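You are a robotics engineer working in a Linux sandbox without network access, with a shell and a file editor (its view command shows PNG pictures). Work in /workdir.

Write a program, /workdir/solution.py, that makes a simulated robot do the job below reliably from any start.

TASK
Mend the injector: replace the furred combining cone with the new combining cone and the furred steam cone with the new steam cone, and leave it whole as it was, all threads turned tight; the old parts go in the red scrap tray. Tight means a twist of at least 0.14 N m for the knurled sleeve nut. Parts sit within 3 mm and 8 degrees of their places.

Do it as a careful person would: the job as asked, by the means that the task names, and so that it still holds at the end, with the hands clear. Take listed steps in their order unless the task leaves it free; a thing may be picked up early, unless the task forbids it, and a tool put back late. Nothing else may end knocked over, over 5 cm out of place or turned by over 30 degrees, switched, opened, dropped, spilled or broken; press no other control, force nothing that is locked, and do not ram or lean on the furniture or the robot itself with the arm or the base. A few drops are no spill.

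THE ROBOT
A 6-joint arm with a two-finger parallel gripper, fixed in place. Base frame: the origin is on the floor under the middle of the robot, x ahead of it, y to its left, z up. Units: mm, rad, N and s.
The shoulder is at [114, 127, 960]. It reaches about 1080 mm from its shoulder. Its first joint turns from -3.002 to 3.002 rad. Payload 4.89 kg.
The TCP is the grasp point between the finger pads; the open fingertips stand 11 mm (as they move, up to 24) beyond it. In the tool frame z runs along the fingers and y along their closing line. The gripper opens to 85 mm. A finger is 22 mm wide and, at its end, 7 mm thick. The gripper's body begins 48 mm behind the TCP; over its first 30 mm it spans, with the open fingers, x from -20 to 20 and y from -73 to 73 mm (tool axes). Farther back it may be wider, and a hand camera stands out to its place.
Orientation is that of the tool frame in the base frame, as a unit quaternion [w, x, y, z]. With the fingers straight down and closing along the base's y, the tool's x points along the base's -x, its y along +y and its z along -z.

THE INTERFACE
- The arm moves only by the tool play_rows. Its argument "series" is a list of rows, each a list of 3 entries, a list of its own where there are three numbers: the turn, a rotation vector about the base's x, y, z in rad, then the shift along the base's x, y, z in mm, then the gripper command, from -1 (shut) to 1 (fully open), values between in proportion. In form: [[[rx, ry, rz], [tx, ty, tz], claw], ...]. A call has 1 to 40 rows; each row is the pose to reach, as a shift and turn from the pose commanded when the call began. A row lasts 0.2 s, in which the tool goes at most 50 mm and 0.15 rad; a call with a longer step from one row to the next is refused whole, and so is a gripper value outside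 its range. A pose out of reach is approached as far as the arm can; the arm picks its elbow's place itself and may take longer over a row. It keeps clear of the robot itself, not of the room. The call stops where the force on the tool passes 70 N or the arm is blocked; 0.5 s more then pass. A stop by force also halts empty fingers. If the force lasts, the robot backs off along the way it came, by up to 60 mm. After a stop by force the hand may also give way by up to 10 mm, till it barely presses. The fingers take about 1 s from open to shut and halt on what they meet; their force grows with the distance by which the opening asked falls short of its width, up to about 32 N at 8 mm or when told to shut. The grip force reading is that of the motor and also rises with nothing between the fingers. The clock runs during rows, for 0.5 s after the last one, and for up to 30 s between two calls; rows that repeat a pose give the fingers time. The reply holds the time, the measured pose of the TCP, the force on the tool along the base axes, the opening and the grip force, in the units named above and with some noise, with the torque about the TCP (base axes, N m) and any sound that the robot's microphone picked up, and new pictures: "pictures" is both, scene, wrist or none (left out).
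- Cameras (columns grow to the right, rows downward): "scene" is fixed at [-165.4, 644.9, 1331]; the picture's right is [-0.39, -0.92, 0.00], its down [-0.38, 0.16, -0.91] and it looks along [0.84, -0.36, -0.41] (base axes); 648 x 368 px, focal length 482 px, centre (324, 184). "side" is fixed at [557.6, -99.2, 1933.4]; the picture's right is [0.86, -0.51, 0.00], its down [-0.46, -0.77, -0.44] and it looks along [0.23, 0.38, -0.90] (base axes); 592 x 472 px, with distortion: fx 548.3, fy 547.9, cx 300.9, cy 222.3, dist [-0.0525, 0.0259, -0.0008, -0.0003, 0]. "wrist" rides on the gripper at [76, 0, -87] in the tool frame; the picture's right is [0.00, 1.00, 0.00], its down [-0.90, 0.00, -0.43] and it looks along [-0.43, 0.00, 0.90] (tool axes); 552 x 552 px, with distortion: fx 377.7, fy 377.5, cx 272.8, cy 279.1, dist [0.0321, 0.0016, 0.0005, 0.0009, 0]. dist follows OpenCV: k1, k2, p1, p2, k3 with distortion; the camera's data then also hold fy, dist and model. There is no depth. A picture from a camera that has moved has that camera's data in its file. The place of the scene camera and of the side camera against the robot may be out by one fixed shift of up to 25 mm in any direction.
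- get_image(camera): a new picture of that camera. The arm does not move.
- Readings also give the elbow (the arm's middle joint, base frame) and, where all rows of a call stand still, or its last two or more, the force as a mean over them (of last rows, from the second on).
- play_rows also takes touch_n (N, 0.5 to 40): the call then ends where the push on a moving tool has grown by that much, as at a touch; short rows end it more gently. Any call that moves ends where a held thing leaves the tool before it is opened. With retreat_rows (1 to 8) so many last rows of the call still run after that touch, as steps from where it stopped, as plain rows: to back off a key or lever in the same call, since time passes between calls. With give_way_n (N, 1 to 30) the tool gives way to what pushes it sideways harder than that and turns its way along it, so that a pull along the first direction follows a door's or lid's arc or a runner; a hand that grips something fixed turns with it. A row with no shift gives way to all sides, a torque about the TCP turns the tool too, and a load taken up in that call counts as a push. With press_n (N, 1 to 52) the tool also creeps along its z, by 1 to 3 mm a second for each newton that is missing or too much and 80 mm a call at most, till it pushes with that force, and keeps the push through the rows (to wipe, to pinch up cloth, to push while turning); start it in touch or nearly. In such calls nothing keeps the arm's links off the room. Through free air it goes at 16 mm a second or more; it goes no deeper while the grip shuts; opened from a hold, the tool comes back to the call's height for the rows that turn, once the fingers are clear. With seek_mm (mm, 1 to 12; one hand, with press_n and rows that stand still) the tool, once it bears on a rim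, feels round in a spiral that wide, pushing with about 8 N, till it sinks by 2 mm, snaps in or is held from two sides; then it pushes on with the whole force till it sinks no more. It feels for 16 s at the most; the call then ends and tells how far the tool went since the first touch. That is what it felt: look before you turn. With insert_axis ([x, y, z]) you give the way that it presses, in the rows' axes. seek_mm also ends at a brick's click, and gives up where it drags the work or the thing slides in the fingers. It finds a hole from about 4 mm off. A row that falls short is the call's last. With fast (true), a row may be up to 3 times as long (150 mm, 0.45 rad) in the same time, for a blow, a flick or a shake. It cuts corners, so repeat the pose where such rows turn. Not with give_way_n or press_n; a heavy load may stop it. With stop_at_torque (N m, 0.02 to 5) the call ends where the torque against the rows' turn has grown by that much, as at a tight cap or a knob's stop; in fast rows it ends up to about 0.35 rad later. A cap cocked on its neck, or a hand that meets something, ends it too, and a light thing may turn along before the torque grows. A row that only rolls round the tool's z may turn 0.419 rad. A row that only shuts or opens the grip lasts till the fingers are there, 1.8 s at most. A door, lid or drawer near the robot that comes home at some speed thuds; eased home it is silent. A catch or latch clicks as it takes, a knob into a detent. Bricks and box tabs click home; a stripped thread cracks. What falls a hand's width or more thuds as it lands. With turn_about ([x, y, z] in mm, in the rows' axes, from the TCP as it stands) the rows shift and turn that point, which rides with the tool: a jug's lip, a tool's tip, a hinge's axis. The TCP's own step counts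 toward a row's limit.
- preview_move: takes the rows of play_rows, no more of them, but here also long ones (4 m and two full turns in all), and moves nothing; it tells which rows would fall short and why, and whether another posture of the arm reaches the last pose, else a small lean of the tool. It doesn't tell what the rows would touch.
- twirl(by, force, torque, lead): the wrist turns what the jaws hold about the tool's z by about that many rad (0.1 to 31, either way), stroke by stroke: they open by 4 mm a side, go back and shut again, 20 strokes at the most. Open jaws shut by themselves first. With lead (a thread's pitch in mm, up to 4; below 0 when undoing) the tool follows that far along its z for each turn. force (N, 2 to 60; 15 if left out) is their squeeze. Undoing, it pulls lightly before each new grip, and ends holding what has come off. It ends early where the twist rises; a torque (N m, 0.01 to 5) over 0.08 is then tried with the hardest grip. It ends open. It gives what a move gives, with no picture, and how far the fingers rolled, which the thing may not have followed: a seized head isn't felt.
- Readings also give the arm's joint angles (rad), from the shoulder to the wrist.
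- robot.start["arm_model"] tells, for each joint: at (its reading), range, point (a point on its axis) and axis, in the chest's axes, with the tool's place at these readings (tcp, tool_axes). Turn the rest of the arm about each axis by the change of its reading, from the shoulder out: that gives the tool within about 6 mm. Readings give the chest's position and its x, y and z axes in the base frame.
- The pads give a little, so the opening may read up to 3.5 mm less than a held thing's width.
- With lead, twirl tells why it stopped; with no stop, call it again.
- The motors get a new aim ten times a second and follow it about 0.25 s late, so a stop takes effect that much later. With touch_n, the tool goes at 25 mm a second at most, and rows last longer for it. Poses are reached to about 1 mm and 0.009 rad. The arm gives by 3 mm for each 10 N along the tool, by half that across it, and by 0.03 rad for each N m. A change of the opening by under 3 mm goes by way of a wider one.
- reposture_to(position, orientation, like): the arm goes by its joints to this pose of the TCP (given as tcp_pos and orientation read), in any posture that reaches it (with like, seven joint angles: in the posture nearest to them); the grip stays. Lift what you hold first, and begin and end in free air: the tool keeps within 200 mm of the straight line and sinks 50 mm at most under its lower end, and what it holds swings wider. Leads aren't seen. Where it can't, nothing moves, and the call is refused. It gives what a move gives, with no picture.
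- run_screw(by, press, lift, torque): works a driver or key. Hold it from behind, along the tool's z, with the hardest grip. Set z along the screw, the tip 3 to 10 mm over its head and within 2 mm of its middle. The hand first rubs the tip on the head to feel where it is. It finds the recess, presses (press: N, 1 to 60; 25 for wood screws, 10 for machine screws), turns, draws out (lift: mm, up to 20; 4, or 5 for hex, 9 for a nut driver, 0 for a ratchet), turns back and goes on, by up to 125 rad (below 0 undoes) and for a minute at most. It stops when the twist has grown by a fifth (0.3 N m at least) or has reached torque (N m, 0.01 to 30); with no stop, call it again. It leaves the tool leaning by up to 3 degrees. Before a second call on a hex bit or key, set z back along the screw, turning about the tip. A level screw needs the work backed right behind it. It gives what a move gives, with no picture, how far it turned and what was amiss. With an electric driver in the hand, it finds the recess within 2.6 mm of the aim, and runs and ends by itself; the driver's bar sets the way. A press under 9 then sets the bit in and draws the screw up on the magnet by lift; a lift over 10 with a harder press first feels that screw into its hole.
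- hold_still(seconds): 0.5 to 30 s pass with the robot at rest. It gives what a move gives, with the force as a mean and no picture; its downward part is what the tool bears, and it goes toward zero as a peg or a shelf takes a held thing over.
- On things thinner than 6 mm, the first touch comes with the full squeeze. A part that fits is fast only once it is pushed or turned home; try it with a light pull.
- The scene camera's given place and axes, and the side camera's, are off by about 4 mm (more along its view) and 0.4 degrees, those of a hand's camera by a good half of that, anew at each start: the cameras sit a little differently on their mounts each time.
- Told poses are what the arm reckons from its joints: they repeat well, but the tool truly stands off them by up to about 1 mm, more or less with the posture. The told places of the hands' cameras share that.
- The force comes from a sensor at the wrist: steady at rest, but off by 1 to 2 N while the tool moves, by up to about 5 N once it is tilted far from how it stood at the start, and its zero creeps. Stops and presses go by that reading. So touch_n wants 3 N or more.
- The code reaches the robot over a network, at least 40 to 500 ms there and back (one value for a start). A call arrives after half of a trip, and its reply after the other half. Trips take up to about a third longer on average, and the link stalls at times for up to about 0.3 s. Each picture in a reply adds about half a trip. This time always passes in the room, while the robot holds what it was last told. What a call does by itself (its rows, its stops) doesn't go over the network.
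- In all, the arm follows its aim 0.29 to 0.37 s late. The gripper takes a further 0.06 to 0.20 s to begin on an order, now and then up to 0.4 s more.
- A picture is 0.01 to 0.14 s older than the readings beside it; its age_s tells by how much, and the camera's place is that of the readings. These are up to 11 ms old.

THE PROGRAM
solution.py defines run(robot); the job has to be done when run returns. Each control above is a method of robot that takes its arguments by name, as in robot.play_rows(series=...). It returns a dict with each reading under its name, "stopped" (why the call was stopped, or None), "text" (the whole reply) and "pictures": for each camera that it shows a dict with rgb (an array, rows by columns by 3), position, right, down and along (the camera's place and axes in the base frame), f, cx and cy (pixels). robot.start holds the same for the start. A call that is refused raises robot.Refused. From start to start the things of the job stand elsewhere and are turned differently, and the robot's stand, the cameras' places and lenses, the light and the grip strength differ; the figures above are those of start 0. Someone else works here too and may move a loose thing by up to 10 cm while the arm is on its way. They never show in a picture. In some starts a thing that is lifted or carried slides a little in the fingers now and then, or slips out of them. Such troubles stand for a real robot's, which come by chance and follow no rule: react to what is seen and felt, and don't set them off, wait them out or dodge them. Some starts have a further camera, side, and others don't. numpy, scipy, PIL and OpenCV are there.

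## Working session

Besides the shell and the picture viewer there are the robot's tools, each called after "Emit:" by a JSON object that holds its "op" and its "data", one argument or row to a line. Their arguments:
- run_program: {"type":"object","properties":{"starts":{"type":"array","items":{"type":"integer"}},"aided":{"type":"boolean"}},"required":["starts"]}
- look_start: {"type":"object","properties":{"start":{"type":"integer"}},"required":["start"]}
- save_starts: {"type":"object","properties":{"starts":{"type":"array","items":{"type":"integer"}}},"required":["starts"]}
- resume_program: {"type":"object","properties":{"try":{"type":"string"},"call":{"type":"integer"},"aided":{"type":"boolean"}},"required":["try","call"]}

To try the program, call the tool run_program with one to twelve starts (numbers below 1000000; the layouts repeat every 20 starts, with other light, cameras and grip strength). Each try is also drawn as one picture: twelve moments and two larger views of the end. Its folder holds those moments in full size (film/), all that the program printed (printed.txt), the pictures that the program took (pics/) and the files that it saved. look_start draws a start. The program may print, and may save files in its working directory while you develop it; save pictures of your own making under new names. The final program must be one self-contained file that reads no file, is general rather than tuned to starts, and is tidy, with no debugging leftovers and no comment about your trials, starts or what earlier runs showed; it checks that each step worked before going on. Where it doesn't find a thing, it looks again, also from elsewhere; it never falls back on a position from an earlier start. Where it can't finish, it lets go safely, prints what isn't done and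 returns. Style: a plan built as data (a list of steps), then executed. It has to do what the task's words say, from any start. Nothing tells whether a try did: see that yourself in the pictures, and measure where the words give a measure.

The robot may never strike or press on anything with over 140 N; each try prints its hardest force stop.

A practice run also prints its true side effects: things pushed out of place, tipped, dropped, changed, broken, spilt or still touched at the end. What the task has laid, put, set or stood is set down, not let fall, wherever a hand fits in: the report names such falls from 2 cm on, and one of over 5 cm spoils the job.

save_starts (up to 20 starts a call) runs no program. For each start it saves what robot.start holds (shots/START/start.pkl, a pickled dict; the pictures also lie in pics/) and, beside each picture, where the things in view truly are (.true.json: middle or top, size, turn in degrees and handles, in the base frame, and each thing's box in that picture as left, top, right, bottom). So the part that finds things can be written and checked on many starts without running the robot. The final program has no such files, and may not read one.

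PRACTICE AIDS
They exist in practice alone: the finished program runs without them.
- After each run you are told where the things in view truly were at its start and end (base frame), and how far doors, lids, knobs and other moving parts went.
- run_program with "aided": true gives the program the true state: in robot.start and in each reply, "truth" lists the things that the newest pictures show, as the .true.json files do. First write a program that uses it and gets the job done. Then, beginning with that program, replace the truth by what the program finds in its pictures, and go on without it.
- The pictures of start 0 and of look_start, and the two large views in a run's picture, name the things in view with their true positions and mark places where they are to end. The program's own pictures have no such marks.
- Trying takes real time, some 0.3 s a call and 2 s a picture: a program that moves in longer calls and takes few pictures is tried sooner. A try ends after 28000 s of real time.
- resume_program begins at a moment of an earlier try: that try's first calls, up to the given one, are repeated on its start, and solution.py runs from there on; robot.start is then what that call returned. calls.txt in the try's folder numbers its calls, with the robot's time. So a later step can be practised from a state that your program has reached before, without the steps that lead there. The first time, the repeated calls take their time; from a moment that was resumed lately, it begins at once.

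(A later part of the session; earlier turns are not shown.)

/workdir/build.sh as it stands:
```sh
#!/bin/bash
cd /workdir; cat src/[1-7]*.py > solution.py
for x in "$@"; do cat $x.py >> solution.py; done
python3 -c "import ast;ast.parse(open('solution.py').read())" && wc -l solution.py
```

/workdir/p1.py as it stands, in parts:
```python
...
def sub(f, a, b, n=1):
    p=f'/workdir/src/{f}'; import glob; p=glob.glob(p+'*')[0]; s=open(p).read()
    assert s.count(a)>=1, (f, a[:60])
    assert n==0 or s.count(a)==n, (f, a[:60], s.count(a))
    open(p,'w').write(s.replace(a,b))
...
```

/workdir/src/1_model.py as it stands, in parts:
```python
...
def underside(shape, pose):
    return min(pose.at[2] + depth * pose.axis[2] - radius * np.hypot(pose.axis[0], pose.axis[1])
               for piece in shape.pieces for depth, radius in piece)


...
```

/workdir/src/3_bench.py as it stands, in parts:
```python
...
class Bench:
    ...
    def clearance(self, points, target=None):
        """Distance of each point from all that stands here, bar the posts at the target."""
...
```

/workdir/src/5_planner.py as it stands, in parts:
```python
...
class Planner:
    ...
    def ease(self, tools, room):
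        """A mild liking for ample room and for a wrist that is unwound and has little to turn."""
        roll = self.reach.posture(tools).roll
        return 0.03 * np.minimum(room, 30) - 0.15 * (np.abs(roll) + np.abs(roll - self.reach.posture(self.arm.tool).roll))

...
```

```bash
cd /workdir && cat src/5_*.py
```

```text
# ---------------------------------------------------------------- choosing poses and ways

ALL_ROUND = np.arange(0, 2 * np.pi, np.pi / 12)
STEEPEST_LEAN = 0.8
WRIST_SHELL = 62 * np.vstack([spokes(UP, 8), 0.7 * (spokes(UP, 8) - UP), -UP])


Grips = namedtuple("Grips", "tools width stretch drawback")  # stretch: how far down the part the pads are to bear


def fingers_at(points, axes, aside, width):
    """Tool poses whose fingertips' edge, shut to this width, runs through the points, aside of its middle."""
    return ToolPose(points - axes[..., 0] * aside[:, None] - axes[..., 2] * fingertip(width), axes)


def upright_grips(shape, pose):
    """Ways to grip a standing part; the middle of the pads is best."""
    leans = (0, 0.17, -0.17, 0.35, -0.35, 0.55, -0.55)
    yaw, lean, depth, aside = grid(ALL_ROUND, leans, shape.depths, (0, 6, -6)).T
    tools = fingers_at(pose.at + depth[:, None] * pose.axis, tool_axes(yaw, lean), aside, shape.width)
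    return Grips(tools, shape.width, (0, shape.head), np.abs(aside) / 10)


def side_grips(shape, pose):
    """Ways to grip the sides of a part that lies or stands on its face; near the face is best."""
    yaws, leans = heading(pose.axis) + np.array([0, np.pi]), STEEPEST_LEAN * np.linspace(-1, 1, 9)
    rolls = ALL_ROUND[:12] if is_on_end(pose) else (0, 0.2, -0.2, 0.4, -0.4)
    yaw, lean, roll, depth = grid(yaws, leans, rolls, shape.head * np.array([0.1, 0.35, 0.55, 0.75, 1, 1.3])).T
    axes = Rotation.from_rotvec(roll[:, None] * pose.axis).as_matrix() @ tool_axes(yaw, lean)
    points = pose.at + depth[:, None] * pose.axis - 9 * UP
    tools = fingers_at(points, axes, PAD_HALF_WIDTH * np.sign(lean.round(3)), shape.width)
    tools = kept_above(tools, underside(shape, pose), shape.width + JAW_GAP)
    return Grips(tools, shape.width, (0, shape.head), depth / 20)


def end_grips(shape, pose):
    """Ways to grip a lying part by its two ends, for when it lies against a wall."""
    yaws = heading(pose.axis) + grid((np.pi / 2, -np.pi / 2), (0, 0.2, -0.2)).sum(axis=1)
    yaw, lean, aside = grid(yaws, (0, 0.12, -0.12), np.arange(-7.5, 8, 1.5)).T
    tools = fingers_at(middle(shape, pose) - UP * shape.radius, tool_axes(yaw, lean), aside, shape.length)
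    tools = kept_above(tools, underside(shape, pose), shape.length)
    drawback = 3 + (aside / 4) ** 2 + 8 * np.abs(np.cos(yaw - heading(pose.axis)))
    return Grips(tools, shape.length, (shape.length, shape.length), drawback)


class Planner:
    """Rates candidate tool poses by the room they leave and picks the best."""

    def __init__(self, arm, reach, bench):
        self.arm, self.reach, self.bench = arm, reach, bench

    def room(self, tools, openings, target=None, headroom=0):
        """Per pose: the least margin to the things about, to full stretch and to the wrist's stop."""
        hand = hand_points(*map(round, openings))
        posture = self.reach.posture(tools)
        shells = (posture.joints[:, :, None] + WRIST_SHELL).reshape(len(tools.tcp), -1, 3)
        padding = np.append(hand[:, 2] < -15, np.ones(shells.shape[1])).astype(np.float32)
        clearances = []
        for first in range(0, len(shells), 200):
            (tcp, axes), shell = entry(tools, slice(first, first + 200)), shells[first:first + 200]
            points = np.concatenate([tcp[:, None] + hand @ axes.transpose(0, 2, 1), shell], axis=1, dtype=np.float32)
            points[..., 2] -= 7 * padding
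            clearances.append((self.bench.clearance(points, target) - 3 * padding).min(axis=1))
        slack = self.reach.posture(shifted(tools, UP * headroom)).slack
        return np.min([np.concatenate(clearances), slack - 5,
                       100 * (self.reach.roll_limit - 0.1 - np.abs(posture.roll))], axis=0)

    def ease(self, tools, room):
        """A mild liking for ample room and for a wrist that is unwound and has little to turn."""
        roll = self.reach.posture(tools).roll
        return 0.03 * np.minimum(room, 30) - 0.15 * (np.abs(roll) + np.abs(roll - self.reach.posture(self.arm.tool).roll))

    def route(self, goal):
        """The shortest of a few ways up, round and down again that keeps clear; a load stays over the bench."""
        ends = np.array([self.reach.blendable(self.arm.tool), self.reach.blendable(goal)])
        injector = self.bench.slabs[BASE].centre
        open_air = injector - 200 * level(heading(injector))

        def cost(path):
            tightness = np.maximum(18 - self.room(shifted(path, -UP * 22), (self.arm.opening,), headroom=22), 0)
            overhang = np.maximum(60 - self.bench.area.look_up(self.bench.depth, path.tcp), 0)
            return len(path.tcp) + 0.02 * (tightness ** 2).sum() + 0.03 * bool(self.arm.load) * overhang.sum()

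        ways = []
        for rise in (0, 130, 180, 240, 340):
            raised = ends.copy()
            raised[:, 2] = np.maximum(raised[:, 2], self.bench.height + rise)
            ways += [raised, raised[:1], raised[1:]]
            for pull in (0.3, 0.7):
                pulled = raised.copy()
                pulled[:, :2] += pull * (open_air[:2] - raised[:, :2])
                ways += [pulled, [raised[0], *pulled, raised[1]]]
        return min((path_through([ends[0], *way, ends[1]]) for way in ways), key=cost)

    def vantages(self, target, count):
        """Poses from which the camera sees the target unhindered, from differing sides."""
        yaw, lean, *offset = grid(ALL_ROUND[::2], (0, 0.3, -0.3, 0.55, -0.55), (30, 75), (0, 50, -50), (75, 120)).T
        axes = tool_axes(yaw, lean)
        tools = ToolPose(target - np.einsum("nij,jn->ni", axes, offset), axes)
        sights = tools.tcp + axes @ self.arm.eye - target
        room = self.room(shifted(tools, -UP * 22), (self.arm.opening,), headroom=22)
        merit = (np.minimum(room, 18) / 4 + np.minimum(self.bench.sight_room(target + sights, target), 14) / 6
                 - np.linalg.norm(sights, axis=1) / 100 - np.abs(lean) + self.ease(tools, room))
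        for _ in range(count):
            best = merit.argmax()
            yield entry(tools, best)
            merit -= 3 * np.maximum(1 - np.linalg.norm(unit(sights) - unit(sights[best]), axis=1) / 0.75, 0)

    def rate(self, grips, shape, pose, most_cant, least_room):
        """Merit of each grip: room for the hand, pad on the head, and few new grips needed to get the cant down."""
        tools, width, stretch, drawback = grips
        along = (pose.at + np.linspace(*stretch, 30)[:, None] * pose.axis - tools.tcp[:, None]) @ tools.axes
        inside = fingertip(width) - along[..., 2]
        gripped = ((np.abs(along[..., 0]) < PAD_HALF_WIDTH) & (inside > 1) & (inside < PAD_LENGTH)).mean(axis=1)
        cant = np.arccos(np.clip(tools.axes[..., 2] @ pose.axis, -1, 1))
        regrips = sum(cant > limit for limit in set(np.maximum(most_cant, (0, MOST_CANT, MOST_CANT + np.pi / 2))))
        room = self.room(tools, (width, width + JAW_GAP), middle(shape, pose), HOVER)
        merit = (np.where(room > 0, np.minimum(room, 4.5), 2 * room - 6) + 4 * np.minimum(gripped, 0.7) - drawback - 1.5 * cant
                 - 0.5 * (cant > 0.05) - 4 * regrips - 8 * np.abs(tools.axes[:, 2, 1]) + self.ease(tools, room))
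        return np.where((room > least_room) & (gripped > 0.25), merit, -np.inf)

    def grasp(self, shape, pose, most_cant, balked=None):
        """The best way to grip a part from above, or None; after a grip that balked, a roomy one across it."""
        kinds = [upright_grips] if is_upright(pose) else [side_grips] if is_on_end(pose) else [side_grips, end_grips]
        options = []
        for grips in (kind(shape, pose) for kind in kinds):
            merit = self.rate(grips, shape, pose, most_cant, 0 if balked else -6)
            if balked:
                merit -= 8 * (np.abs(grips.tools.axes[..., 1] @ balked.axes[:, 1]) > 0.85)
            options.append((merit.max(), entry(grips.tools, merit.argmax())))
        merit, tool = max(options, key=lambda option: option[0])
        return tool if merit > -np.inf else None

    def stroke(self, shape, pose):
        """Where to put the shut fingertips on a part, and how to draw them, to roll it into the open."""
        yaw, sense, lead = grid(ALL_ROUND, (1, -1), (-7, -4, 0, 4, 8)).T
        ways, centre = level(yaw) * sense[:, None], middle(shape, pose)
        rolled = ways * (lead[:, None] + PAD_HALF_WIDTH - 1.5)
        over_head = crest(shape, pose) - pose.axis * (1, 1, 0) * (shape.length - shape.head) / 2
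        starts = ToolPose(over_head - ways * lead[:, None] + UP * fingertip(0), tool_axes(yaw))
        room = np.minimum(*[self.room(shifted(starts, shift - 2 * UP), (0,), centre, HOVER) for shift in (0, 2 * rolled)])
        ends = np.append(centre[:2], underside(shape, pose) + 9) + rolled
        merit = 5 * np.minimum(room, 1.5) + self.bench.clearance(ends, centre) + lead / 4 + self.ease(starts, room)
        return entry(starts, merit.argmax()), 2 * rolled[merit.argmax()]

    def upright(self, hold, at, sweep=0.0):
        """The best pose that stands what is held at a place, with room to turn it by sweep."""
        yaw, turned = grid(ALL_ROUND, np.linspace(0, sweep, 9 if sweep else 1)).T
        tools = carrying(hold, Pose(at, -UP), level(yaw + turned))
        room = self.room(tools, (hold.jaws,), at, HOVER / 2)
        merit = (np.minimum(room, 6) + self.ease(tools, room)).reshape(len(ALL_ROUND), -1).min(axis=1)
        return entry(tools, np.flatnonzero(turned == 0)[merit.argmax()])

    def spare_spots(self, count):
        """Points on the bare bench, near the injector and within easy reach, with much room round them."""
        near = self.bench.slabs[BASE].centre
        places = near + grid(*[np.arange(-300, 301, 8)] * 2, [0])
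        slack = self.reach.posture(ToolPose(places + UP * (SLEEVE.length + HOVER), tool_axes(heading(places)))).slack
        merit = (np.minimum(self.bench.bare_radius(places), 42) + 3 * np.minimum(slack - 10, 0)
                 + np.minimum(self.bench.area.look_up(self.bench.depth, places), 100) / 6
                 - np.linalg.norm(places - near, axis=1) / 20)
        spots = []
        for _ in range(count):
            spots.append(places[merit.argmax()])
            merit[np.linalg.norm(places - spots[-1], axis=1) < 32] = -np.inf
        return spots

    def placement(self, spots):
        """The best tool pose to set what is held on one of the spots: standing, else handy for the next grip."""
        shape, hold, options = self.arm.load.part.shape, self.arm.load.hold, []
        for (rank, spot), angle in itertools.product(enumerate(spots), ALL_ROUND):
            ways = ((-UP, 3, tool_axes(angle)),
                    (level(angle), 0, tool_axes(angle + np.pi, -STEEPEST_LEAN)),
                    (-level(angle), 0, tool_axes(angle, -STEEPEST_LEAN)),
                    (UP, -20, tool_axes(angle, -STEEPEST_LEAN)))
            for axis, liking, next_axes in ways:
                tool = carrying(hold, resting(shape, spot, axis, spot[2]), level(angle + np.pi / 2))
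                if -tool.axes[2, 2] > np.cos(MOST_CANT):
                    options.append((*tool, spot + UP * 16 - 24 * next_axes[:, 2], next_axes, liking - 0.1 * rank))
        tcp, axes, next_tcp, next_axes, liking = map(np.array, zip(*options))
        tools = kept_above(ToolPose(tcp, axes), spots[0][2], hold.jaws)
        room = self.room(tools, (hold.width, hold.jaws), headroom=HOVER)
        next_room = self.room(ToolPose(next_tcp, next_axes), (shape.width + JAW_GAP,), headroom=HOVER)
        merit = (2 * np.minimum(room, 4) + np.clip(next_room, -10, 20) / 3 + liking
                 - 0.2 * (tools.tcp - tcp)[:, 2] + self.ease(tools, room))
        return entry(tools, merit.argmax())
```

```bash
cd /workdir && cat src/6_*.py src/7_*.py
```

```text
# ---------------------------------------------------------------- the job

class Job:
    """What is known of the work, and the actions that the plan is made of."""

    def __init__(self, robot):
        self.arm, self.reach = Arm(robot), Reach(robot.start)
        self.start = self.arm.tool
        self.pictures = robot.start["pictures"]
        self.optics = Optics(self.pictures["wrist"])
        self.bench = self.planner = None
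        self.injector = None  # the foot of its axis
        self.stack = [BODY, OLD_COMBINING, OLD_STEAM, NUT]
        self.poses = {}       # of the loose parts, as last seen or put down
        self.fallen_in = set()
        self.balked = None    # the last grip, if it failed
        self.surveys = 0

    # ------------------------------------------------------------ moving and looking

    def go(self, goal):
        if self.planner:
            self.arm.follow(self.planner.route(goal))
        else:
            self.arm.follow(path_through([self.reach.blendable(self.arm.tool), self.reach.blendable(goal)]))

    def rise(self):
        if stopped := self.arm.slide_to(self.reach.above(self.arm.tool, HOVER), 8):
            raise Mishap(f"lifting was stopped ({stopped})")

    def look(self, goal=None):
        if goal is not None:
            self.go(goal)
        picture = self.arm.picture()
        return View(picture, self.arm.tool, self.arm.opening, self.optics)

    def adopt(self, bench):
        self.bench, self.planner = bench, Planner(self.arm, self.reach, bench)
        foot = bench.slabs[BASE].centre
        if self.injector is None or np.linalg.norm(foot - self.injector) > 5:
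            self.injector = foot
        for part, pose in self.poses.items():
            self.note(part, pose)

    def survey(self, centre, height):
        """Views of the bench from a row of stations high over it; each survey stands somewhere else."""
        along = (0, 65, -65)[self.surveys % 3]
        self.surveys += 1
        distance = np.hypot(*centre[:2])
        stations = []
        for offset, lean in ((260, 0), (130, 0.22), (0, 0), (-130, 0.22), (-260, 0)):
            yaw = heading(centre) + (offset + along) / distance
            place = min(distance - 90, 760) * level(yaw) + UP * (height + TALL + 45)
            stations.append(ToolPose(place, tool_axes(yaw, lean)))
        if not self.arm.load:
            self.arm.set_opening(0)
        if heading(self.arm.tool.tcp) < heading(centre):
            stations.reverse()
        return [self.look(station) for station in stations]

    def map_afresh(self):
        self.rise()
        self.adopt(Bench(self.survey(self.injector, self.bench.height), self.injector, self.bench.height, self.bench))

    def spot_face(self, view, shape, guess, reach):
        spot, clarity = spot_rings(view, shape, guess, reach)
        if clarity < LEAST_CLARITY:
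            raise Mishap("a part is no longer where it was")
        return spot

    def sight_injector(self):
        """Look down on the top of the injector, and follow it if it has shifted."""
        face = self.injector + UP * self.bench.top
        self.arm.set_opening(45)
        spot = self.spot_face(self.look(ToolPose(face + UP * HOVER, tool_axes(heading(face)))), self.stack[-1].shape, face, 6)
        if np.linalg.norm(spot - face) > 1.5:
            self.injector = self.injector + spot - face

    def feel_top(self, highest, force=None):
        """Touch the top of the injector with shut fingers, and press on it if asked; gives its z."""
        self.arm.set_opening(0)
        tips = straight_hold(0, 0)
        goal = self.planner.upright(tips, self.injector + UP * highest)
        self.go(self.reach.above(goal, 12))
        if not self.arm.feel_to(shifted(goal, -UP * min(highest - CASTING.seat + 4, 62)), 1.5):
            raise Mishap("the injector is no longer where it was")
        height = held_pose(self.arm.tool, tips).at[2]
        if force:
            self.arm.press(force)
            self.arm.slide_to(shifted(self.arm.tool, UP * 6), 3)
            self.arm.feel_to(shifted(self.arm.tool, -UP * 12), 1.5)
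            height = held_pose(self.arm.tool, tips).at[2]
        self.rise()
        return height

    def note(self, part, pose):
        """Enter a loose part in the map."""
        radius = part.shape.radius if is_on_end(pose) else part.shape.length / 2
        self.poses[part] = pose
        self.bench.forget_loose(middle(part.shape, pose), part.shape.length / 2)
        self.bench.loose.append(Post(crest(part.shape, pose), radius + 1))

    def others(self, part):
        return self.bench.fixtures + [(other.shape, pose) for other, pose in self.poses.items() if other is not part]

    def inspect(self, part, spot):
        """The exact pose of the part near a spot, or None if something else lies there."""
        views = [self.look(goal) for goal in self.planner.vantages(spot, 3)]
        floors, others = self.bench.floors(spot), self.others(part)
        pose, overlap = fit_part(views, part, spot, floors, others)
        rivals = [rival for rival in PARTS if rival.colour == part.colour and rival not in (part, *self.poses, *self.stack)]
        least = LEAST_OVERLAP - 0.1 * (floors.max() >= self.bench.height + BASE.height)  # brass mirrors the blue base
        if overlap < max([least] + [fit_part(views, rival, spot, floors, others)[1] for rival in rivals]):
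            return None
        if part is NUT:
            pose = right_way_round(views, pose)
        if is_upright(pose):
            spots = [spot_rings(view, part.shape, pose.at, 3)[0] for view in views]
            face, miss = triangulate(views, spots, pose.at[2], 0.5)
            pose = Pose(face, -UP) if miss < 1 else pose
        return pose

    def likely_spots(self, part):
        """The survey's patches of the part's colour that may be the part, the likeliest first."""
        rated, others = [], self.others(part)
        for spot in self.bench.spots(part.colour, others):
            overlap = fit_part(self.bench.views, part, spot, self.bench.floors(spot), others)[1]
            if overlap > 0.2:
                rated.append((overlap - np.linalg.norm(spot - self.injector) / 1000, spot))
        return [spot for _, spot in sorted(rated, key=lambda rating: -rating[0])]

    def on_injector(self, part):
        return part is self.stack[-1] or self.bench.top > self.stack[-1].shape.seat + 4

    def locate(self, part):
        """The pose of a part that is on the injector, where it was last, or among the survey's patches."""
        if self.on_injector(part):
            return Pose(self.injector + UP * self.bench.top, -UP)
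        known = self.poses.pop(part, None)
        for spot in [middle(part.shape, known)] if known else self.likely_spots(part)[:4]:
            if pose := self.inspect(part, spot):
                self.note(part, pose)
                return pose
        raise Mishap(f"the {part.name} was not found")

    # ------------------------------------------------------------ handling parts

    def last_look(self, part, pose):
        """Make sure from right over a standing part that it is still there, and correct its place."""
        tool = self.arm.tool
        if not is_upright(pose) or self.bench.sight_room(tool.tcp + tool.axes @ self.arm.eye, pose.at) < 0:
            return pose
        return Pose(self.spot_face(self.look(), part.shape, pose.at, 6), pose.axis)

    def close_on(self, part, pose, grasp):
        """Come down round a part and shut the fingers; gives the hold."""
        self.balked = grasp
        if self.arm.feel_to(shifted(grasp, UP * 4), 4) or self.arm.feel_to(grasp, 1.5):
            if self.arm.tool.tcp[2] > grasp.tcp[2] + 3:
                raise Mishap(f"the fingers met something on the way to the {part.name}")
            self.arm.slide_to(shifted(self.arm.tool, UP * 1.5), 1.5)
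        hold = hold_of(self.arm.tool, part.shape, pose)
        self.arm.set_opening(0)
        if not self.arm.spans(hold, 1.8):
            self.arm.set_opening(max(hold.jaws, self.arm.opening + 6))
            raise Mishap(f"the fingers did not close on the {part.name}")
        self.balked = None
        return hold

    def roll_clear(self, shape, pose):
        """Roll a part out from a wall under the shut fingertips."""
        self.balked = None
        start, stroke = self.planner.stroke(shape, pose)
        self.arm.set_opening(0)
        self.go(self.reach.above(start, HOVER))
        if not self.arm.feel_to(shifted(start, UP * 4), 4) and self.arm.feel_to(shifted(start, -UP * 6), 1.5):
            self.arm.play([(np.zeros(3), stroke * share - UP * 1.2) for share in np.linspace(0, 1, 12)])

    def pick(self, part, seen, most_cant):
        shape, threaded = part.shape, part is NUT and self.on_injector(part)
        self.poses.pop(part, None)
        if threaded:
            grasp = self.planner.upright(straight_hold(shape.width, shape.depths[0]), seen.at, STROKE)
        else:
            grasp = self.planner.grasp(shape, seen, most_cant, self.balked)
        if grasp is None:
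            self.roll_clear(shape, seen)
            raise Mishap(f"there was no room for the fingers round the {part.name}")
        self.arm.set_opening(hold_of(grasp, shape, seen).jaws)
        self.go(self.reach.above(grasp, HOVER))
        pose = self.last_look(part, seen)
        hold = self.close_on(part, pose, shifted(grasp, pose.at - seen.at))
        if threaded:
            self.injector = self.injector + pose.at - seen.at
            self.undo_thread()
        self.arm.load = Load(part, hold)
        self.bench.forget_loose(middle(shape, pose), shape.length / 2)
        if part is self.stack[-1]:
            self.stack.pop()
        self.bench.top = self.stack[-1].shape.seat
        self.rise()

    def feel_axis(self):
        """The gripped nut centres the hand on the injector's axis, along the line on which the fingers close."""
        closing = self.arm.tool.axes[:, 1] * (1, 1, 0)
        self.injector = self.injector + closing * ((self.arm.tool.tcp - self.injector) @ closing)

    def turn_nut(self, height, angle, rows, **options):
        """Turn the gripped nut, following its thread from a height; gives why it stopped, or None."""
        self.feel_axis()
        stopped = self.arm.roll(np.append(self.injector[:2], height), angle, angle * THREAD_LEAD, rows, **options)
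        self.feel_axis()
        return stopped

    def grip_anew(self, height, angle):
        """Let go of the nut, wind the hand back by an angle and grip again at a height."""
        self.arm.set_opening(SLEEVE.width + JAW_GAP + 2)
        self.arm.roll(np.append(self.injector[:2], height), angle, 0, int(abs(angle) / 0.38) + 2)
        self.arm.set_opening(0)

    def undo_thread(self):
        """Unscrew the gripped nut until a light pull lifts it."""
        height = self.arm.tool.tcp[2]
        if self.bench.top > SLEEVE.seat + 2 and self.arm.gives_to_pull():
            return
        for _ in range(MOST_STROKES):
            self.turn_nut(height, STROKE, 16)
            if self.arm.gives_to_pull():
                return
            height += STROKE * THREAD_LEAD
            self.grip_anew(height, -STROKE)
        self.arm.set_opening(SLEEVE.width + JAW_GAP)
        raise Mishap("the sleeve nut does not come off")

    def tighten_thread(self):
        """Screw the gripped nut down until it is snug and has then stopped two slow turns; tells whether it has."""
        height, unwound, stops = self.arm.tool.tcp[2], self.reach.posture(self.arm.tool).roll, 0
        for _ in range(MOST_STROKES):
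            angle, torque = (0.58, TIGHT_TORQUE) if stops else (STROKE, SNUG_TORQUE)
            stops = stops + 1 if self.turn_nut(height - SCREWING_PUSH, -angle, 40, stop_at_torque=torque) else 0
            if stops == 3:
                self.turn_nut(height - SCREWING_PUSH, -LAST_NIP, 8)
                return True
            self.grip_anew(height, self.reach.posture(self.arm.tool).roll - unwound)
        return False

    def lower(self, goal, margin):
        """Bring the held part over a goal and down until it bears, slowly over the last stretch."""
        self.go(self.reach.above(goal, HOVER))
        if not (self.arm.feel_to(shifted(goal, UP * margin), 4) or self.arm.feel_to(shifted(goal, -UP * 8), 1.5)):
            raise Mishap(f"the {self.arm.load.part.name} met nothing to rest on")

    def release(self):
        self.arm.set_opening(self.arm.load.hold.jaws)
        self.rise()

    def set_down(self, goal):
        part, hold = self.arm.load
        self.lower(goal, 14)
        if self.arm.tool.tcp[2] > goal.tcp[2] + 14:
            raise Mishap(f"something is in the way of the {part.name}")
        self.note(part, held_pose(goal, hold))
        self.release()

    def put_aside(self):
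        self.set_down(self.planner.placement(self.planner.spare_spots(24)))

    def take(self, part, most_cant):
        """Get the part into the hand at no more than this cant, setting it down in between if need be."""
        for _ in range(4):
            self.pick(part, self.locate(part), most_cant)
            if self.arm.load.hold.cant <= most_cant:
                return
            self.put_aside()
        raise Mishap(f"the {part.name} could not be gripped the right way round")

    def bring_onto_injector(self, part, most_cant, way_in, sweep=0.0):
        """Fetch the part and press it lightly onto the injector; if it was left there askew, start afresh."""
        if self.on_injector(part):
            self.park(part)
        self.sight_injector()
        self.take(part, most_cant)
        goal = self.planner.upright(self.arm.load.hold, self.injector + UP * part.shape.seat, sweep)
        self.lower(goal, way_in + 8)
        self.arm.press(SEATING_FORCE)
        if self.arm.tool.tcp[2] > goal.tcp[2] + way_in - 2:
            self.arm.press(SEATING_FORCE, seek_mm=4)
        if self.arm.tool.tcp[2] > goal.tcp[2] + way_in - 2:
            raise Mishap(f"the {part.name} does not go on")

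    def draw_nearer(self):
        """Slide the injector a little towards the robot, from the very end of the arm's reach."""
        pose = Pose(self.injector + UP * CASTING.seat, -UP)
        grasp = self.planner.grasp(CASTING, pose, np.pi)
        if grasp is None:
            raise Mishap("the injector is out of reach")
        self.arm.set_opening(CASTING.width + 2 * JAW_GAP)
        self.go(self.reach.above(grasp, HOVER))
        if self.arm.feel_to(grasp, 4):
            raise Mishap(f"the fingers met something on the way to the {BODY.name}")
        self.arm.set_opening(0)
        inward = -level(heading(self.injector - self.reach.origin))
        self.arm.play([(np.zeros(3), 4 * UP + distance * inward) for distance in range(0, 41, 4)])
        self.arm.set_opening(CASTING.width + 2 * JAW_GAP)
        self.map_afresh()

    def check_seated(self, part, force=None):
        self.bench.top = part.shape.seat
        self.bench.top = self.feel_top(part.shape.seat + 10, force) - self.bench.height
        if abs(self.bench.top - part.shape.seat) > 1.5:
            raise Mishap(f"the {part.name} sits {self.bench.top - part.shape.seat:+.1f} mm off its seat")
        self.stack.append(part)

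    # ------------------------------------------------------------ steps

    def find_bench(self):
        """Look out over the room, first where the scene camera points, until tray and injector show."""
        camera = self.pictures["scene"]
        aim = heading(np.array(camera["position"]) + 1100 * np.array(camera["along"]))
        self.arm.set_opening(0)
        views, area, heights = [], Area(np.zeros(3), 1300, 5), self.start.tcp[2] - np.arange(180, 520, 7)
        for turn in (0.05, 0.25, 0.45, 0.7, -0.2, -0.5, -0.8, -1.1, 1.0, 1.3, 1.6):
            yaw = np.clip(aim + turn, -2.5, 2.5)
            views.append(self.look(ToolPose(620 * level(yaw) + UP * (self.start.tcp[2] + 60), tool_axes(yaw, 0.3))))
            height = len(views) > 2 and find_bench_height(views, area, heights)
            if height and (base := find_slab(views, BASE, area, height)):
                views = self.survey(base.centre, height + 10)
                height = find_bench_height(views, Area(base.centre, 480, 3), height + np.arange(-42, 43, 3)) or height
                return self.adopt(Bench(views, base.centre, height))
        raise Mishap("the injector and the scrap tray were not found")

    def calibrate(self):
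        """Learn the camera's mount and the bench's height by viewing and touching the sleeve nut."""
        face, outward = self.injector + UP * SLEEVE.seat, heading(self.injector)
        views, spots = [], []
        self.arm.set_opening(45)
        for turn, height, inward in ((0, 110, 50), (1.5, 100, 40), (1.5, 50, 10), (0, 50, 10), (-1.5, 50, 10), (-1.5, 100, 40)):
            views.append(self.look(ToolPose(face + UP * height - inward * level(outward), tool_axes(outward + turn))))
            spots.append(self.spot_face(views[-1], SLEEVE, face, 16 if len(views) < 3 else 9))
            face = triangulate(views, spots, face[2], 5)[0]
        pixels = [view.pixels(spot) for view, spot in zip(views, spots)]
        face = solve_mount(views, pixels, face, 20)[0]
        self.injector = face - UP * SLEEVE.seat
        face[2] = self.feel_top(SLEEVE.seat + 8)
        face, misfit = solve_mount(views, pixels, face, 0.2)
        if misfit > 1:
            self.optics.mount[:] = 0
            raise Mishap("the views of the sleeve nut disagree")
        for view in self.bench.views:
            view.place_camera()
        self.injector = face - UP * SLEEVE.seat
        self.adopt(Bench(self.bench.views, self.injector, self.injector[2]))

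    def park(self, part):
        self.take(part, np.pi)
        self.put_aside()

    def scrap(self, part):
        """Stand the part in the tray; if it has fallen in there, make one try to set it down properly."""
        pose = self.locate(part)
        if self.bench.in_tray(middle(part.shape, pose)):
            if part in self.fallen_in:
                return
            self.fallen_in.add(part)
        self.pick(part, pose, np.pi)
        goal = self.planner.placement(self.bench.tray_spots())
        spot = middle(part.shape, held_pose(goal, self.arm.load.hold))
        if self.look(self.reach.above(goal, HOVER)).share("red", np.append(spot[:2], self.bench.height) + 26 * spokes(UP, 32)) < 0.6:
            raise Mishap("the scrap tray has been moved")
        self.set_down(goal)
        if self.look().share("furred", spot + grid(*[np.arange(-24, 25, 2)] * 2, [0])) < 0.015:
            raise Mishap(f"the {part.name} does not show in the tray")

    def fit(self, part):
        self.bring_onto_injector(part, MOST_CANT, part.shape.length - part.shape.head)
        self.release()
        self.check_seated(part, SEATING_FORCE)

    def screw_on(self, part):
        self.bring_onto_injector(part, 0.06, 16, -STROKE)
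        self.arm.load = None
        tight = self.tighten_thread()
        self.arm.set_opening(part.shape.width + JAW_GAP)
        self.rise()
        if not tight:
            raise Mishap(f"the {part.name} does not come tight")
        self.check_seated(part)

    def withdraw(self):
        """Leave the hand empty and clear of the work."""
        if self.bench:
            self.rise()
            if self.arm.load:
                self.put_aside()
            yaw = heading(self.injector)
            self.go(ToolPose(self.injector - 220 * level(yaw) + UP * (TALL + 20), tool_axes(yaw)))

    def regroup(self):
        """After a mishap: back off, find out afresh where everything is and empty the hand."""
        if self.bench:
            self.map_afresh()
            if self.arm.load:
                self.put_aside()
            highest = ToolPose(self.injector + UP * (SLEEVE.seat + 34), tool_axes(heading(self.injector)))
            if self.reach.posture(highest).slack < 3:
                self.draw_nearer()
            self.bench.top = self.feel_top(self.stack[-1].shape.seat + 45) - self.bench.height

# ---------------------------------------------------------------- the plan

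Step = namedtuple("Step", "text action arguments")

PLAN = [
    Step("find the injector and map the bench", Job.find_bench, ()),
    Step("calibrate the wrist camera", Job.calibrate, ()),
    Step("find the new combining cone", Job.locate, (NEW_COMBINING,)),
    Step("find the new steam cone", Job.locate, (NEW_STEAM,)),
    Step("unscrew the sleeve nut and stand it aside", Job.park, (NUT,)),
    Step("put the furred steam cone in the scrap tray", Job.scrap, (OLD_STEAM,)),
    Step("put the furred combining cone in the scrap tray", Job.scrap, (OLD_COMBINING,)),
    Step("fit the new combining cone", Job.fit, (NEW_COMBINING,)),
    Step("fit the new steam cone", Job.fit, (NEW_STEAM,)),
    Step("screw the sleeve nut on tight", Job.screw_on, (NUT,)),
    Step("take the hand clear", Job.withdraw, ()),
]


def carry_out(job, step):
    """Try a step until it has worked, looking afresh after each mishap; tells whether it has."""
    for attempt in range(ATTEMPTS):
        try:
            if attempt:
                job.regroup()
            step.action(job, *step.arguments)
            return True
        except Mishap as mishap:
            print(f"{step.text}: {mishap}")
    return False


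def run(robot):
    job = Job(robot)
    for index, step in enumerate(PLAN):
        if not carry_out(job, step):
            carry_out(job, PLAN[-1])
            print("Not done: " + "; ".join(left.text for left in PLAN[index:]))
            return
    print("The injector is mended.")
```

```bash
cd /workdir && cat dev.py probe.py fault3.py t41.py t25.py p1.py lg
```

```text
# ================================================================ development logging
import pickle as _pk, time as _tm
np.set_printoptions(precision=2, suppress=True, linewidth=220)
_S = {"n": 0, "truth": {}, "job": None, "t": 0}
def _log(*a):
    with open("log.txt", "a") as f: print(*a, file=f)
def _fmt(x):
    if isinstance(x, (Part, Slab)): return x.name
    if isinstance(x, Shape): return f"shape{x.length}"
    if isinstance(x, ToolPose):
        if x.tcp.ndim > 1: return f"path[{len(x.tcp)}]"
        return f"<{x.tcp.round(1)} yaw{np.degrees(heading(x.axes[:,1])-np.pi/2):.0f} tilt{np.degrees(np.arccos(np.clip(-x.axes[2,2],-1,1))):.0f}>"
    if isinstance(x, View): return f"v{x._n}"
    if isinstance(x, Hold): return f"Hold({x.at.round(2)},{np.degrees(x.cant):.1f}deg,w{x.width})"
    if isinstance(x, (list, tuple)): return "(" + ", ".join(map(_fmt, x[:7])) + ")"
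    if isinstance(x, (float, np.floating)): return f"{x:.3f}"
    if isinstance(x, Area) or (isinstance(x, np.ndarray) and x.size > 12): return ""
    if isinstance(x, (Job, Planner, Bench, Arm)) or callable(x): return ""
    return str(x)
def _trace(owner, name, enter=False):
    f = owner[name] if isinstance(owner, dict) else getattr(owner, name)
    def g(*a, **k):
        if enter: _log(f"== {name}", _fmt(a))
        t = _tm.process_time(); r = f(*a, **k)
        if not enter: _log(f"   . {name}", _fmt(a), "->", _fmt(r), f"[{_tm.process_time()-t:.1f}s]" if _tm.process_time()-t > 0.5 else "")
        return r
    owner.__setitem__(name, g) if isinstance(owner, dict) else setattr(owner, name, g)
for _n in ("spot_rings", "triangulate", "solve_mount", "fit_part", "find_bench_height", "right_way_round"): _trace(globals(), _n)
for _n in ("grasp", "upright", "placement", "stroke"): _trace(Planner, _n)
_trace(View, "share")
for _n in ("pick", "survey", "sight_injector", "inspect", "set_down", "bring_onto_injector", "check_seated", "roll_clear", "draw_nearer", "regroup", "withdraw"): _trace(Job, _n, True)
for _n in ("feel_top", "last_look"): _trace(Job, _n)
_view_init = View.__init__
def _vi(self, picture, tool, opening, optics):
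    _view_init(self, picture, tool, opening, optics); self._n = _S["n"]
    _pk.dump(dict(pic={**picture, "rgb": cv2.imencode(".png", picture["rgb"])[1]}, tool=tuple(tool), opening=opening, mount=optics.mount.copy(), cast=optics.cast, truth=dict(_S["truth"])), open(f"v{self._n}.pkl", "wb"))
View.__init__ = _vi
_adopt = Job.adopt
def _ad(self, bench):
    _adopt(self, bench)
    _log("   . bench", bench.height, {s.name: p and (p.centre[:2].round(1).tolist(), round(float(np.degrees(p.yaw)))) for s, p in bench.slabs.items()}, [p.top.round().tolist() for p in bench.loose], "mount", self.optics.mount * [1, 1, 1, 1e3, 1e3, 1e3], "views", [v._n for v in bench.views])
Job.adopt = _ad
_route = Planner.route
def _rt(self, goal):
    p = _route(self, goal); r = self.room(p, (self.arm.opening,))
    if self.arm.load and len(p.tcp) > 2: _log("   . carry rows", len(p.tcp), "top", p.tcp[:, 2].max().round())
    if r.min() < 3: _log("   ! route room", r.min().round(0), "at", r.argmin(), "of", len(r))
    return p
Planner.route = _rt
_room = Planner.grasp
def _gr(self, shape, pose, most, shun=None):
    g = _room(self, shape, pose, most, shun)
    if g is None: return g
    h = hold_of(g, shape, pose)
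    _log("   . room", self.room(ToolPose(g.tcp[None], g.axes[None]), (h.width, h.jaws), middle(shape, pose), HOVER), _fmt(h))
    return g
Planner.grasp = _gr
_cmd = Arm.command
def _c(self, control, **k):
    r = _cmd(self, control, **k); R = self.reading; _S["n"] += 1
    o = {a: b for a, b in k.items() if a not in ("series", "insert_axis")}
    tr = ""
    if R.get("pictures") and R.get("truth"):
        _S["truth"].update({t["name"]: t for t in R["truth"]})
        if self.load:
            for t in R["truth"]:
                if t["name"].endswith(self.load.part.name):
                    _log("   . TRUE HOLD middle", ((np.array(t["centre"]) - self.tool.tcp) @ self.tool.axes).round(1), "believed", (self.load.hold.at + self.load.hold.axis * self.load.part.shape.length / 2).round(1), "tilt", t["tilt"], "believed", round(float(np.degrees(np.arccos(np.clip(-held_pose(self.tool, self.load.hold).axis[2], -1, 1))))))
        tr = "|| " + " ".join(f"[{t['name'].replace(' cone','').replace('knurled sleeve ','').replace('combining','comb')} {t['centre']} t{t['tilt']}]" for t in R["truth"] if t["name"].endswith(("cone", "sleeve nut", "injector body")) and "centre" in t)
    extra = " ".join(l for l in R["text"].split("\n") if not l.startswith(("chest", "elbow", "joint", "orient", "t:", "tcp", "ft_", "gripper", "grasp", "mean", "stopped", "pictures", "wrist")))[:260]
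    _log(f"{_S['n']} t{R['t']:.0f} {control[:4]}{len(k.get('series', ''))} {o or ''} {_fmt(self.tool)} roll{R['joint angles'][-1]:.2f} w{R['gripper_width']} F{R['ft_force']} T{R['ft_torque'][2]}", ("STOP " + r[:70]) if r else "", extra, tr)
    return r
Arm.command = _c
_co = carry_out
def carry_out(job, step):
    _log("#####", step.text); return _co(job, step)
_print = print
def print(*a, **k):
    if not k: _log("PRINT", *a); _print(f"[{_S['n']}]", *a)
    else: _print(*a, **k)


def _probe(self):
    face = self.injector + UP * SLEEVE.seat
    hold = straight_hold(27.2, 30)
    grasp = self.planner.upright(hold, face, 1.0)
    self.arm.set_opening(hold.jaws); self.go(self.reach.above(grasp, HOVER)); self.arm.slide_to(grasp, 4); self.arm.set_opening(0)
    h = self.arm.tool.tcp[2]; held = 0; r0 = self.reach.posture(self.arm.tool).roll
    for tq in (0.12, 0.145, 0.17, 0.195, 0.22):
        if not self.turn_nut(h - 3, 0.45, 40, stop_at_torque=tq): break
        held = tq
        self.grip_anew(h, self.reach.posture(self.arm.tool).roll - r0)
    print("PROBE held", held)
    self.arm.set_opening(hold.jaws); self.rise()
PLAN.insert(-1, Step("probe", _probe, ()))


_lower = Job.lower
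def _lo(self, goal, margin):
    F = _S.setdefault("fault", None)
    if F is None:
        rng = np.random.default_rng(int(self.arm.robot.start["pictures"]["scene"]["rgb"].astype(np.int64).sum()))
        F = _S["fault"] = {"rng": rng, "left": [PARTS[i] for i in rng.choice(5, 3, replace=False, p=[.25, .15, .15, .2, .25])]}
        _log("   . FAULTS", [p.name for p in F["left"]])
    load, rng = self.arm.load, F["rng"]
    if load.part in F["left"]:
        F["left"].remove(load.part)
        b, shape = self.bench, load.part.shape
        for _ in range(600):
            slab = [TRAY, TRAY, BASE, BOARD, BOARD][rng.integers(5)]
            if not b.slabs[slab]: continue
            gap = -(shape.radius + 9) if slab is TRAY else shape.radius + 4
            u, s = rng.uniform(-0.25, 0.25), rng.choice([-1, 1])
            if rng.random() < 0.5: place, ang = (u * slab.length, s * (slab.width / 2 + gap)), 0
            else: place, ang = (s * (slab.length / 2 + gap), u * slab.width), np.pi / 2
            spot = b.slabs[slab].points(np.array(place)); ang += b.slabs[slab].yaw + np.pi * rng.integers(2)
            if b.area.look_up(b.depth, spot) < 90: continue
            axis = lying_axis(ang, rng.uniform(0.6, 0.8))
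            tool = carrying(load.hold, resting(shape, spot, axis, b.height + slab.height + 4), level(ang + np.pi / 2 * rng.choice([-1, 1])))
            if tool.axes[2, 2] > -0.55: continue
            if self.planner.room(ToolPose(tool.tcp[None], tool.axes[None]), (load.hold.jaws,), headroom=HOVER)[0] > 2: break
        else:
            return _lower(self, goal, margin)
        self.go(self.reach.above(tool, HOVER)); self.arm.feel_to(tool, 4)
        self.arm.set_opening(load.hold.jaws); self.rise(); self.arm.set_opening(0); self.arm.load = load
        print("INJECTED DROP", load.part.name, slab.name, self.arm.tool.tcp.round())
        self.arm.play([Arm.STILL])
    return _lower(self, goal, margin)
Job.lower = _lo
from off import *
from t25 import *
import sys,re
cases=pickle.load(open('cases2.pkl','rb'))
P={p.name:p for p in PARTS}
def which_of(run,n):
    ls=[eval(l.split('views')[1]) for l in open(f'runs/{run}/log.txt') if '. bench' in l]
    return max(i for i,ns in enumerate(ls) if ns[0]<n and i>0)
if __name__=='__main__':
  ims=[];lab=[]
  for k in map(int,sys.argv[1:]):
    run,ns,name,spot,t=cases[k]
    p=planner_of(run,which_of(run,ns[0])); b=p.bench
    vs=[L(run,n) for n in ns]; part=P[name]
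    pose,ov=fit_part(vs,part,spot,b.floors(spot),b.fixtures); b.top={NUT:107}.get(part,92 if part.shape is STEAM else 79)
    print(k,name,'ov %.2f'%ov,'err',middle(part.shape,pose)-t['centre'],'gap',b.area.look_up(b.distances,middle(part.shape,pose))[:5])
    b.forget_loose(middle(part.shape,pose),part.shape.length/2); st,sk=p.stroke(part.shape,pose); print('   stroke',st.tcp-crest(part.shape,pose),sk,p.room(ToolPose(st.tcp[None]-2*UP,st.axes[None]),(0,),middle(part.shape,pose),HOVER),'axis',pose.axis)
    for kind in (side_grips,end_grips):
        g=kind(part.shape,pose); m=p.rate(g,part.shape,pose,np.pi,-6); r=p.room(g.tools,(g.width,g.width+8),middle(part.shape,pose),HOVER)
        print('   ',kind.__name__,'%.1f %.1f %.1f'%(m.max(),r[m.argmax()],r.max()))
    for v in vs:
        im=v.rgb.copy()
        for s,(l,w) in ((BOARD,(150,90)),(TRAY,(136,96)),(BASE,(110,80))):
          if b.slabs[s]:
            for q in v.pixels(b.slabs[s].rim(l,w)+UP*s.height): cv2.circle(im,tuple(int(np.clip(x,-999,999)) for x in q),1,(0,255,0),-1)
        c=v.pixels(middle(part.shape,pose)).astype(int); x0,y0=np.clip(c-100,0,552-200)
        ims.append(np.clip(im[y0:y0+200,x0:x0+200]*1.25,0,255).astype(np.uint8)); lab.append(k)
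  sheet(ims,6,'a',lab)
from off import *
import re
def bench_of(run,which=1):
    ls=[l for l in open(f'runs/{run}/log.txt') if '. bench' in l]
    l=ls[which]; h=float(l.split()[2]); ns=eval(l.split('views')[1]); c=eval(re.search(r"'injector base': \((\[.*?\])",l)[1])
    op=None
    later=sorted(int(re.search(r'v(\d+)',f)[1]) for f in glob.glob(f'runs/{run}/v*.pkl'))
    op=L(run,[n for n in later if n>35][0]).optics
    return Bench([L(run,n,op) for n in ns],np.array(c+[h]),h,bench_of(run,1) if which>1 else None)
def planner_of(run,which=1):
    s=int(run.split('start')[1]); st=load(s%20); b=bench_of(run,which)
    w,x,y,z=st['orientation']; tool=ToolPose(np.array(st['tcp_pos']),Rotation.from_quat([x,y,z,w]).as_matrix())
    class A: pass
    a=A(); a.eye=(np.array(st['pictures']['wrist']['position'])-tool.tcp)@tool.axes; a.opening=20; a.load=None
    f=b.slabs[BASE].centre; a.tool=ToolPose(f+UP*200,tool_axes(heading(f)))
    return Planner(a,Reach(st),b)
if __name__=='__main__':
  ims=[];lab=[]
  for s in (0,1,5,7,17,4):
    p=planner_of(f'015_start{s}'); b=p.bench
    im=draw_bench(b)
    pl=b.area.places(np.moveaxis(np.indices(b.spare.shape)[::-1],0,-1)); P=np.dstack([pl,np.full(pl.shape[:2],b.height+34+HOVER)])
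    sl=p.reach.posture(ToolPose(P,tool_axes(heading(P)))).slack
    m=(sl>8).astype(np.uint8)[::-1].copy()
    cv2.drawContours(im,cv2.findContours(m,cv2.RETR_LIST,cv2.CHAIN_APPROX_SIMPLE)[0],-1,(255,0,0),1)
    ims.append(im[110:530,110:530]); lab.append(s)
  sheet(ims,3,'a',lab)
import re
def sub(f, a, b, n=1):
    p=f'/workdir/src/{f}'; import glob; p=glob.glob(p+'*')[0]; s=open(p).read()
    assert s.count(a)>=1, (f, a[:60])
    assert n==0 or s.count(a)==n, (f, a[:60], s.count(a))
    open(p,'w').write(s.replace(a,b))
def between(f, a, b, new):
    import glob; p=glob.glob(f'/workdir/src/{f}*')[0]; s=open(p).read()
    i=s.index(a); j=s.index(b,i+1) if b else len(s)
    open(p,'w').write(s[:i]+new+s[j:])
#!/usr/bin/env python3
# lg run from to [t]  -> compact log
import sys,re,glob
run,a,b=sys.argv[1],int(sys.argv[2]),int(sys.argv[3]); opt=sys.argv[4] if len(sys.argv)>4 else ''
n=0
for l in open(f'/workdir/runs/{run}/log.txt'):
    l=l.rstrip(); m=re.match(r'(\d+) t',l)
    if m: n=int(m[1])
    if not a<=n<=b: continue
    if m:
        l,_,tr=l.partition('||')
        l=l.replace("{'pictures': 'wrist'}",'PIC').replace('the force on the tool changed by as much as was ask','touch').replace('stopped in ','').replace("{'touch_n': 4}",'T4')
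        if 'q' in opt and not any(k in l for k in ('STOP','press','T4')) and not ('PIC' in l and 't' in opt): continue
        if 'q' in opt and re.search(r' 120[3-6]\.|  ?124[3-6]\.',l) and 'STOP' not in l: continue
        if 'f' not in opt: l=re.sub(r' F\[.*?\]','',l)
        if 't' in opt:
            key=sys.argv[5] if len(sys.argv)>5 else ''
            l+=' '.join(x for x in re.findall(r'\[[a-z ]+ \[.*?\] t\d+\]',tr) if key in x).replace('.0','')
    elif 'q' in opt and any(k in l for k in ('spot_rings','. upright')): continue
    l=re.sub(r'fit_part \(\((v\d+).*?\), ([a-z ]+),.*->',r'fit_part \1 \2 ->',l)
    l=re.sub(r' +',' ',l).replace('(, ','(').replace('[ ','[')
    print(l[:230])
```

```bash
cd /workdir && cat > e5.py <<'EOF'
from p1 import *
sub('5_', """        ends = np.append(centre[:2], underside(shape, pose) + 9) + rolled
        merit = 5 * np.minimum(room, 1.5) + self.bench.clearance(ends, centre) + lead / 4 + self.ease(starts, room)
""", """        track = np.append(centre[:2], underside(shape, pose) + 9) + np.multiply.outer((0.4, 0.7, 1), rolled)
        freedom = self.bench.clearance(track, centre).mean(axis=0)
        merit = 5 * np.minimum(room, 1.5) + freedom + lead / 4 + self.ease(starts, room)
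""")
EOF
python3 e5.py && ./build.sh && cat off.py | head -30 && timeout 500 python3 t41.py 356
```

```text
1571 solution.py
from tools import *
import time
exec(''.join(open(f).read() for f in sorted(glob.glob('/workdir/src/[1-6]*.py'))))
def O(s): return Optics(load(s if s not in (25,31) else {25:5,31:11}[s])['pictures']['wrist'])
def V(run,n,mount):
    x=X(run,n);l=x['last'];q=l['orientation']
    return View(x['pic'],ToolPose(np.array(l['tcp_pos']),Rotation.from_quat(q[1:]+q[:1]).as_matrix()),l['gripper_width'],mount)
np.set_printoptions(precision=2,suppress=True,linewidth=200)
def draw_bench(b,extra=()):
    num=sum(np.stack([v.flatten(np.exp(v.log[...,c])*v.free,b.area,b.height) for c in range(3)],-1) for v in b.views)
    den=sum(v.flatten(v.free,b.area,b.height) for v in b.views)
    im=np.clip(num/np.maximum(den,1e-3)[...,None],0,255).astype(np.uint8).copy()
    cols=[(255,128,128),(255,255,255),(0,255,255),(255,128,0),(255,255,0),(128,0,255),(255,0,255)]
    for k,c in enumerate(cols):
        cv2.drawContours(im,cv2.findContours((b.distances[...,k]<0).astype(np.uint8),cv2.RETR_LIST,cv2.CHAIN_APPROX_SIMPLE)[0],-1,c,1)
    cv2.drawContours(im,cv2.findContours((b.spare>35).astype(np.uint8),cv2.RETR_LIST,cv2.CHAIN_APPROX_SIMPLE)[0],-1,(0,160,0),1)
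    for ps,c in ((b.sockets,(0,0,255)),(b.loose,(0,255,0))):
        for p in ps: cv2.circle(im,tuple(int(x) for x in b.area.cells(p.top)),int(p.radius/b.area.step),c,1)
    for p in extra: cv2.drawMarker(im,tuple(int(x) for x in b.area.cells(p)),(255,255,255),cv2.MARKER_CROSS,5)
    return im[::-1].copy()
def L(run,n,op=None):
    x=pickle.load(open(glob.glob(f'/workdir/runs/{run}/v{n}.pkl')[0],'rb'));x['pic']['rgb']=cv2.imdecode(x['pic']['rgb'],1)
    if op is None:
        op=Optics.__new__(Optics);op.cast=x['cast'];op.mount=x['mount']
    v=View(x['pic'],ToolPose(*x['tool']),x['opening'],op);v.truth=x['truth'];v.n=n
    v.rgb=cv2.undistort(x['pic']['rgb'],v.lens,np.array(x['pic']['dist'],float));return v
356 new combining cone ov 0.89 err [0.57 1.   0.18] gap [ -9.89   5.4   86.88 118.38 246.86]
   stroke [-1.87 10.92 24.23] [2.5  4.33 0.  ] [3.3] axis [ 0.72 -0.65 -0.26]
    side_grips -11.0 -2.1 -2.1
    end_grips -6.3 1.5 1.5
```

```bash
cd /workdir && ./build.sh dev probe fault3
```

```text
1702 solution.py
```

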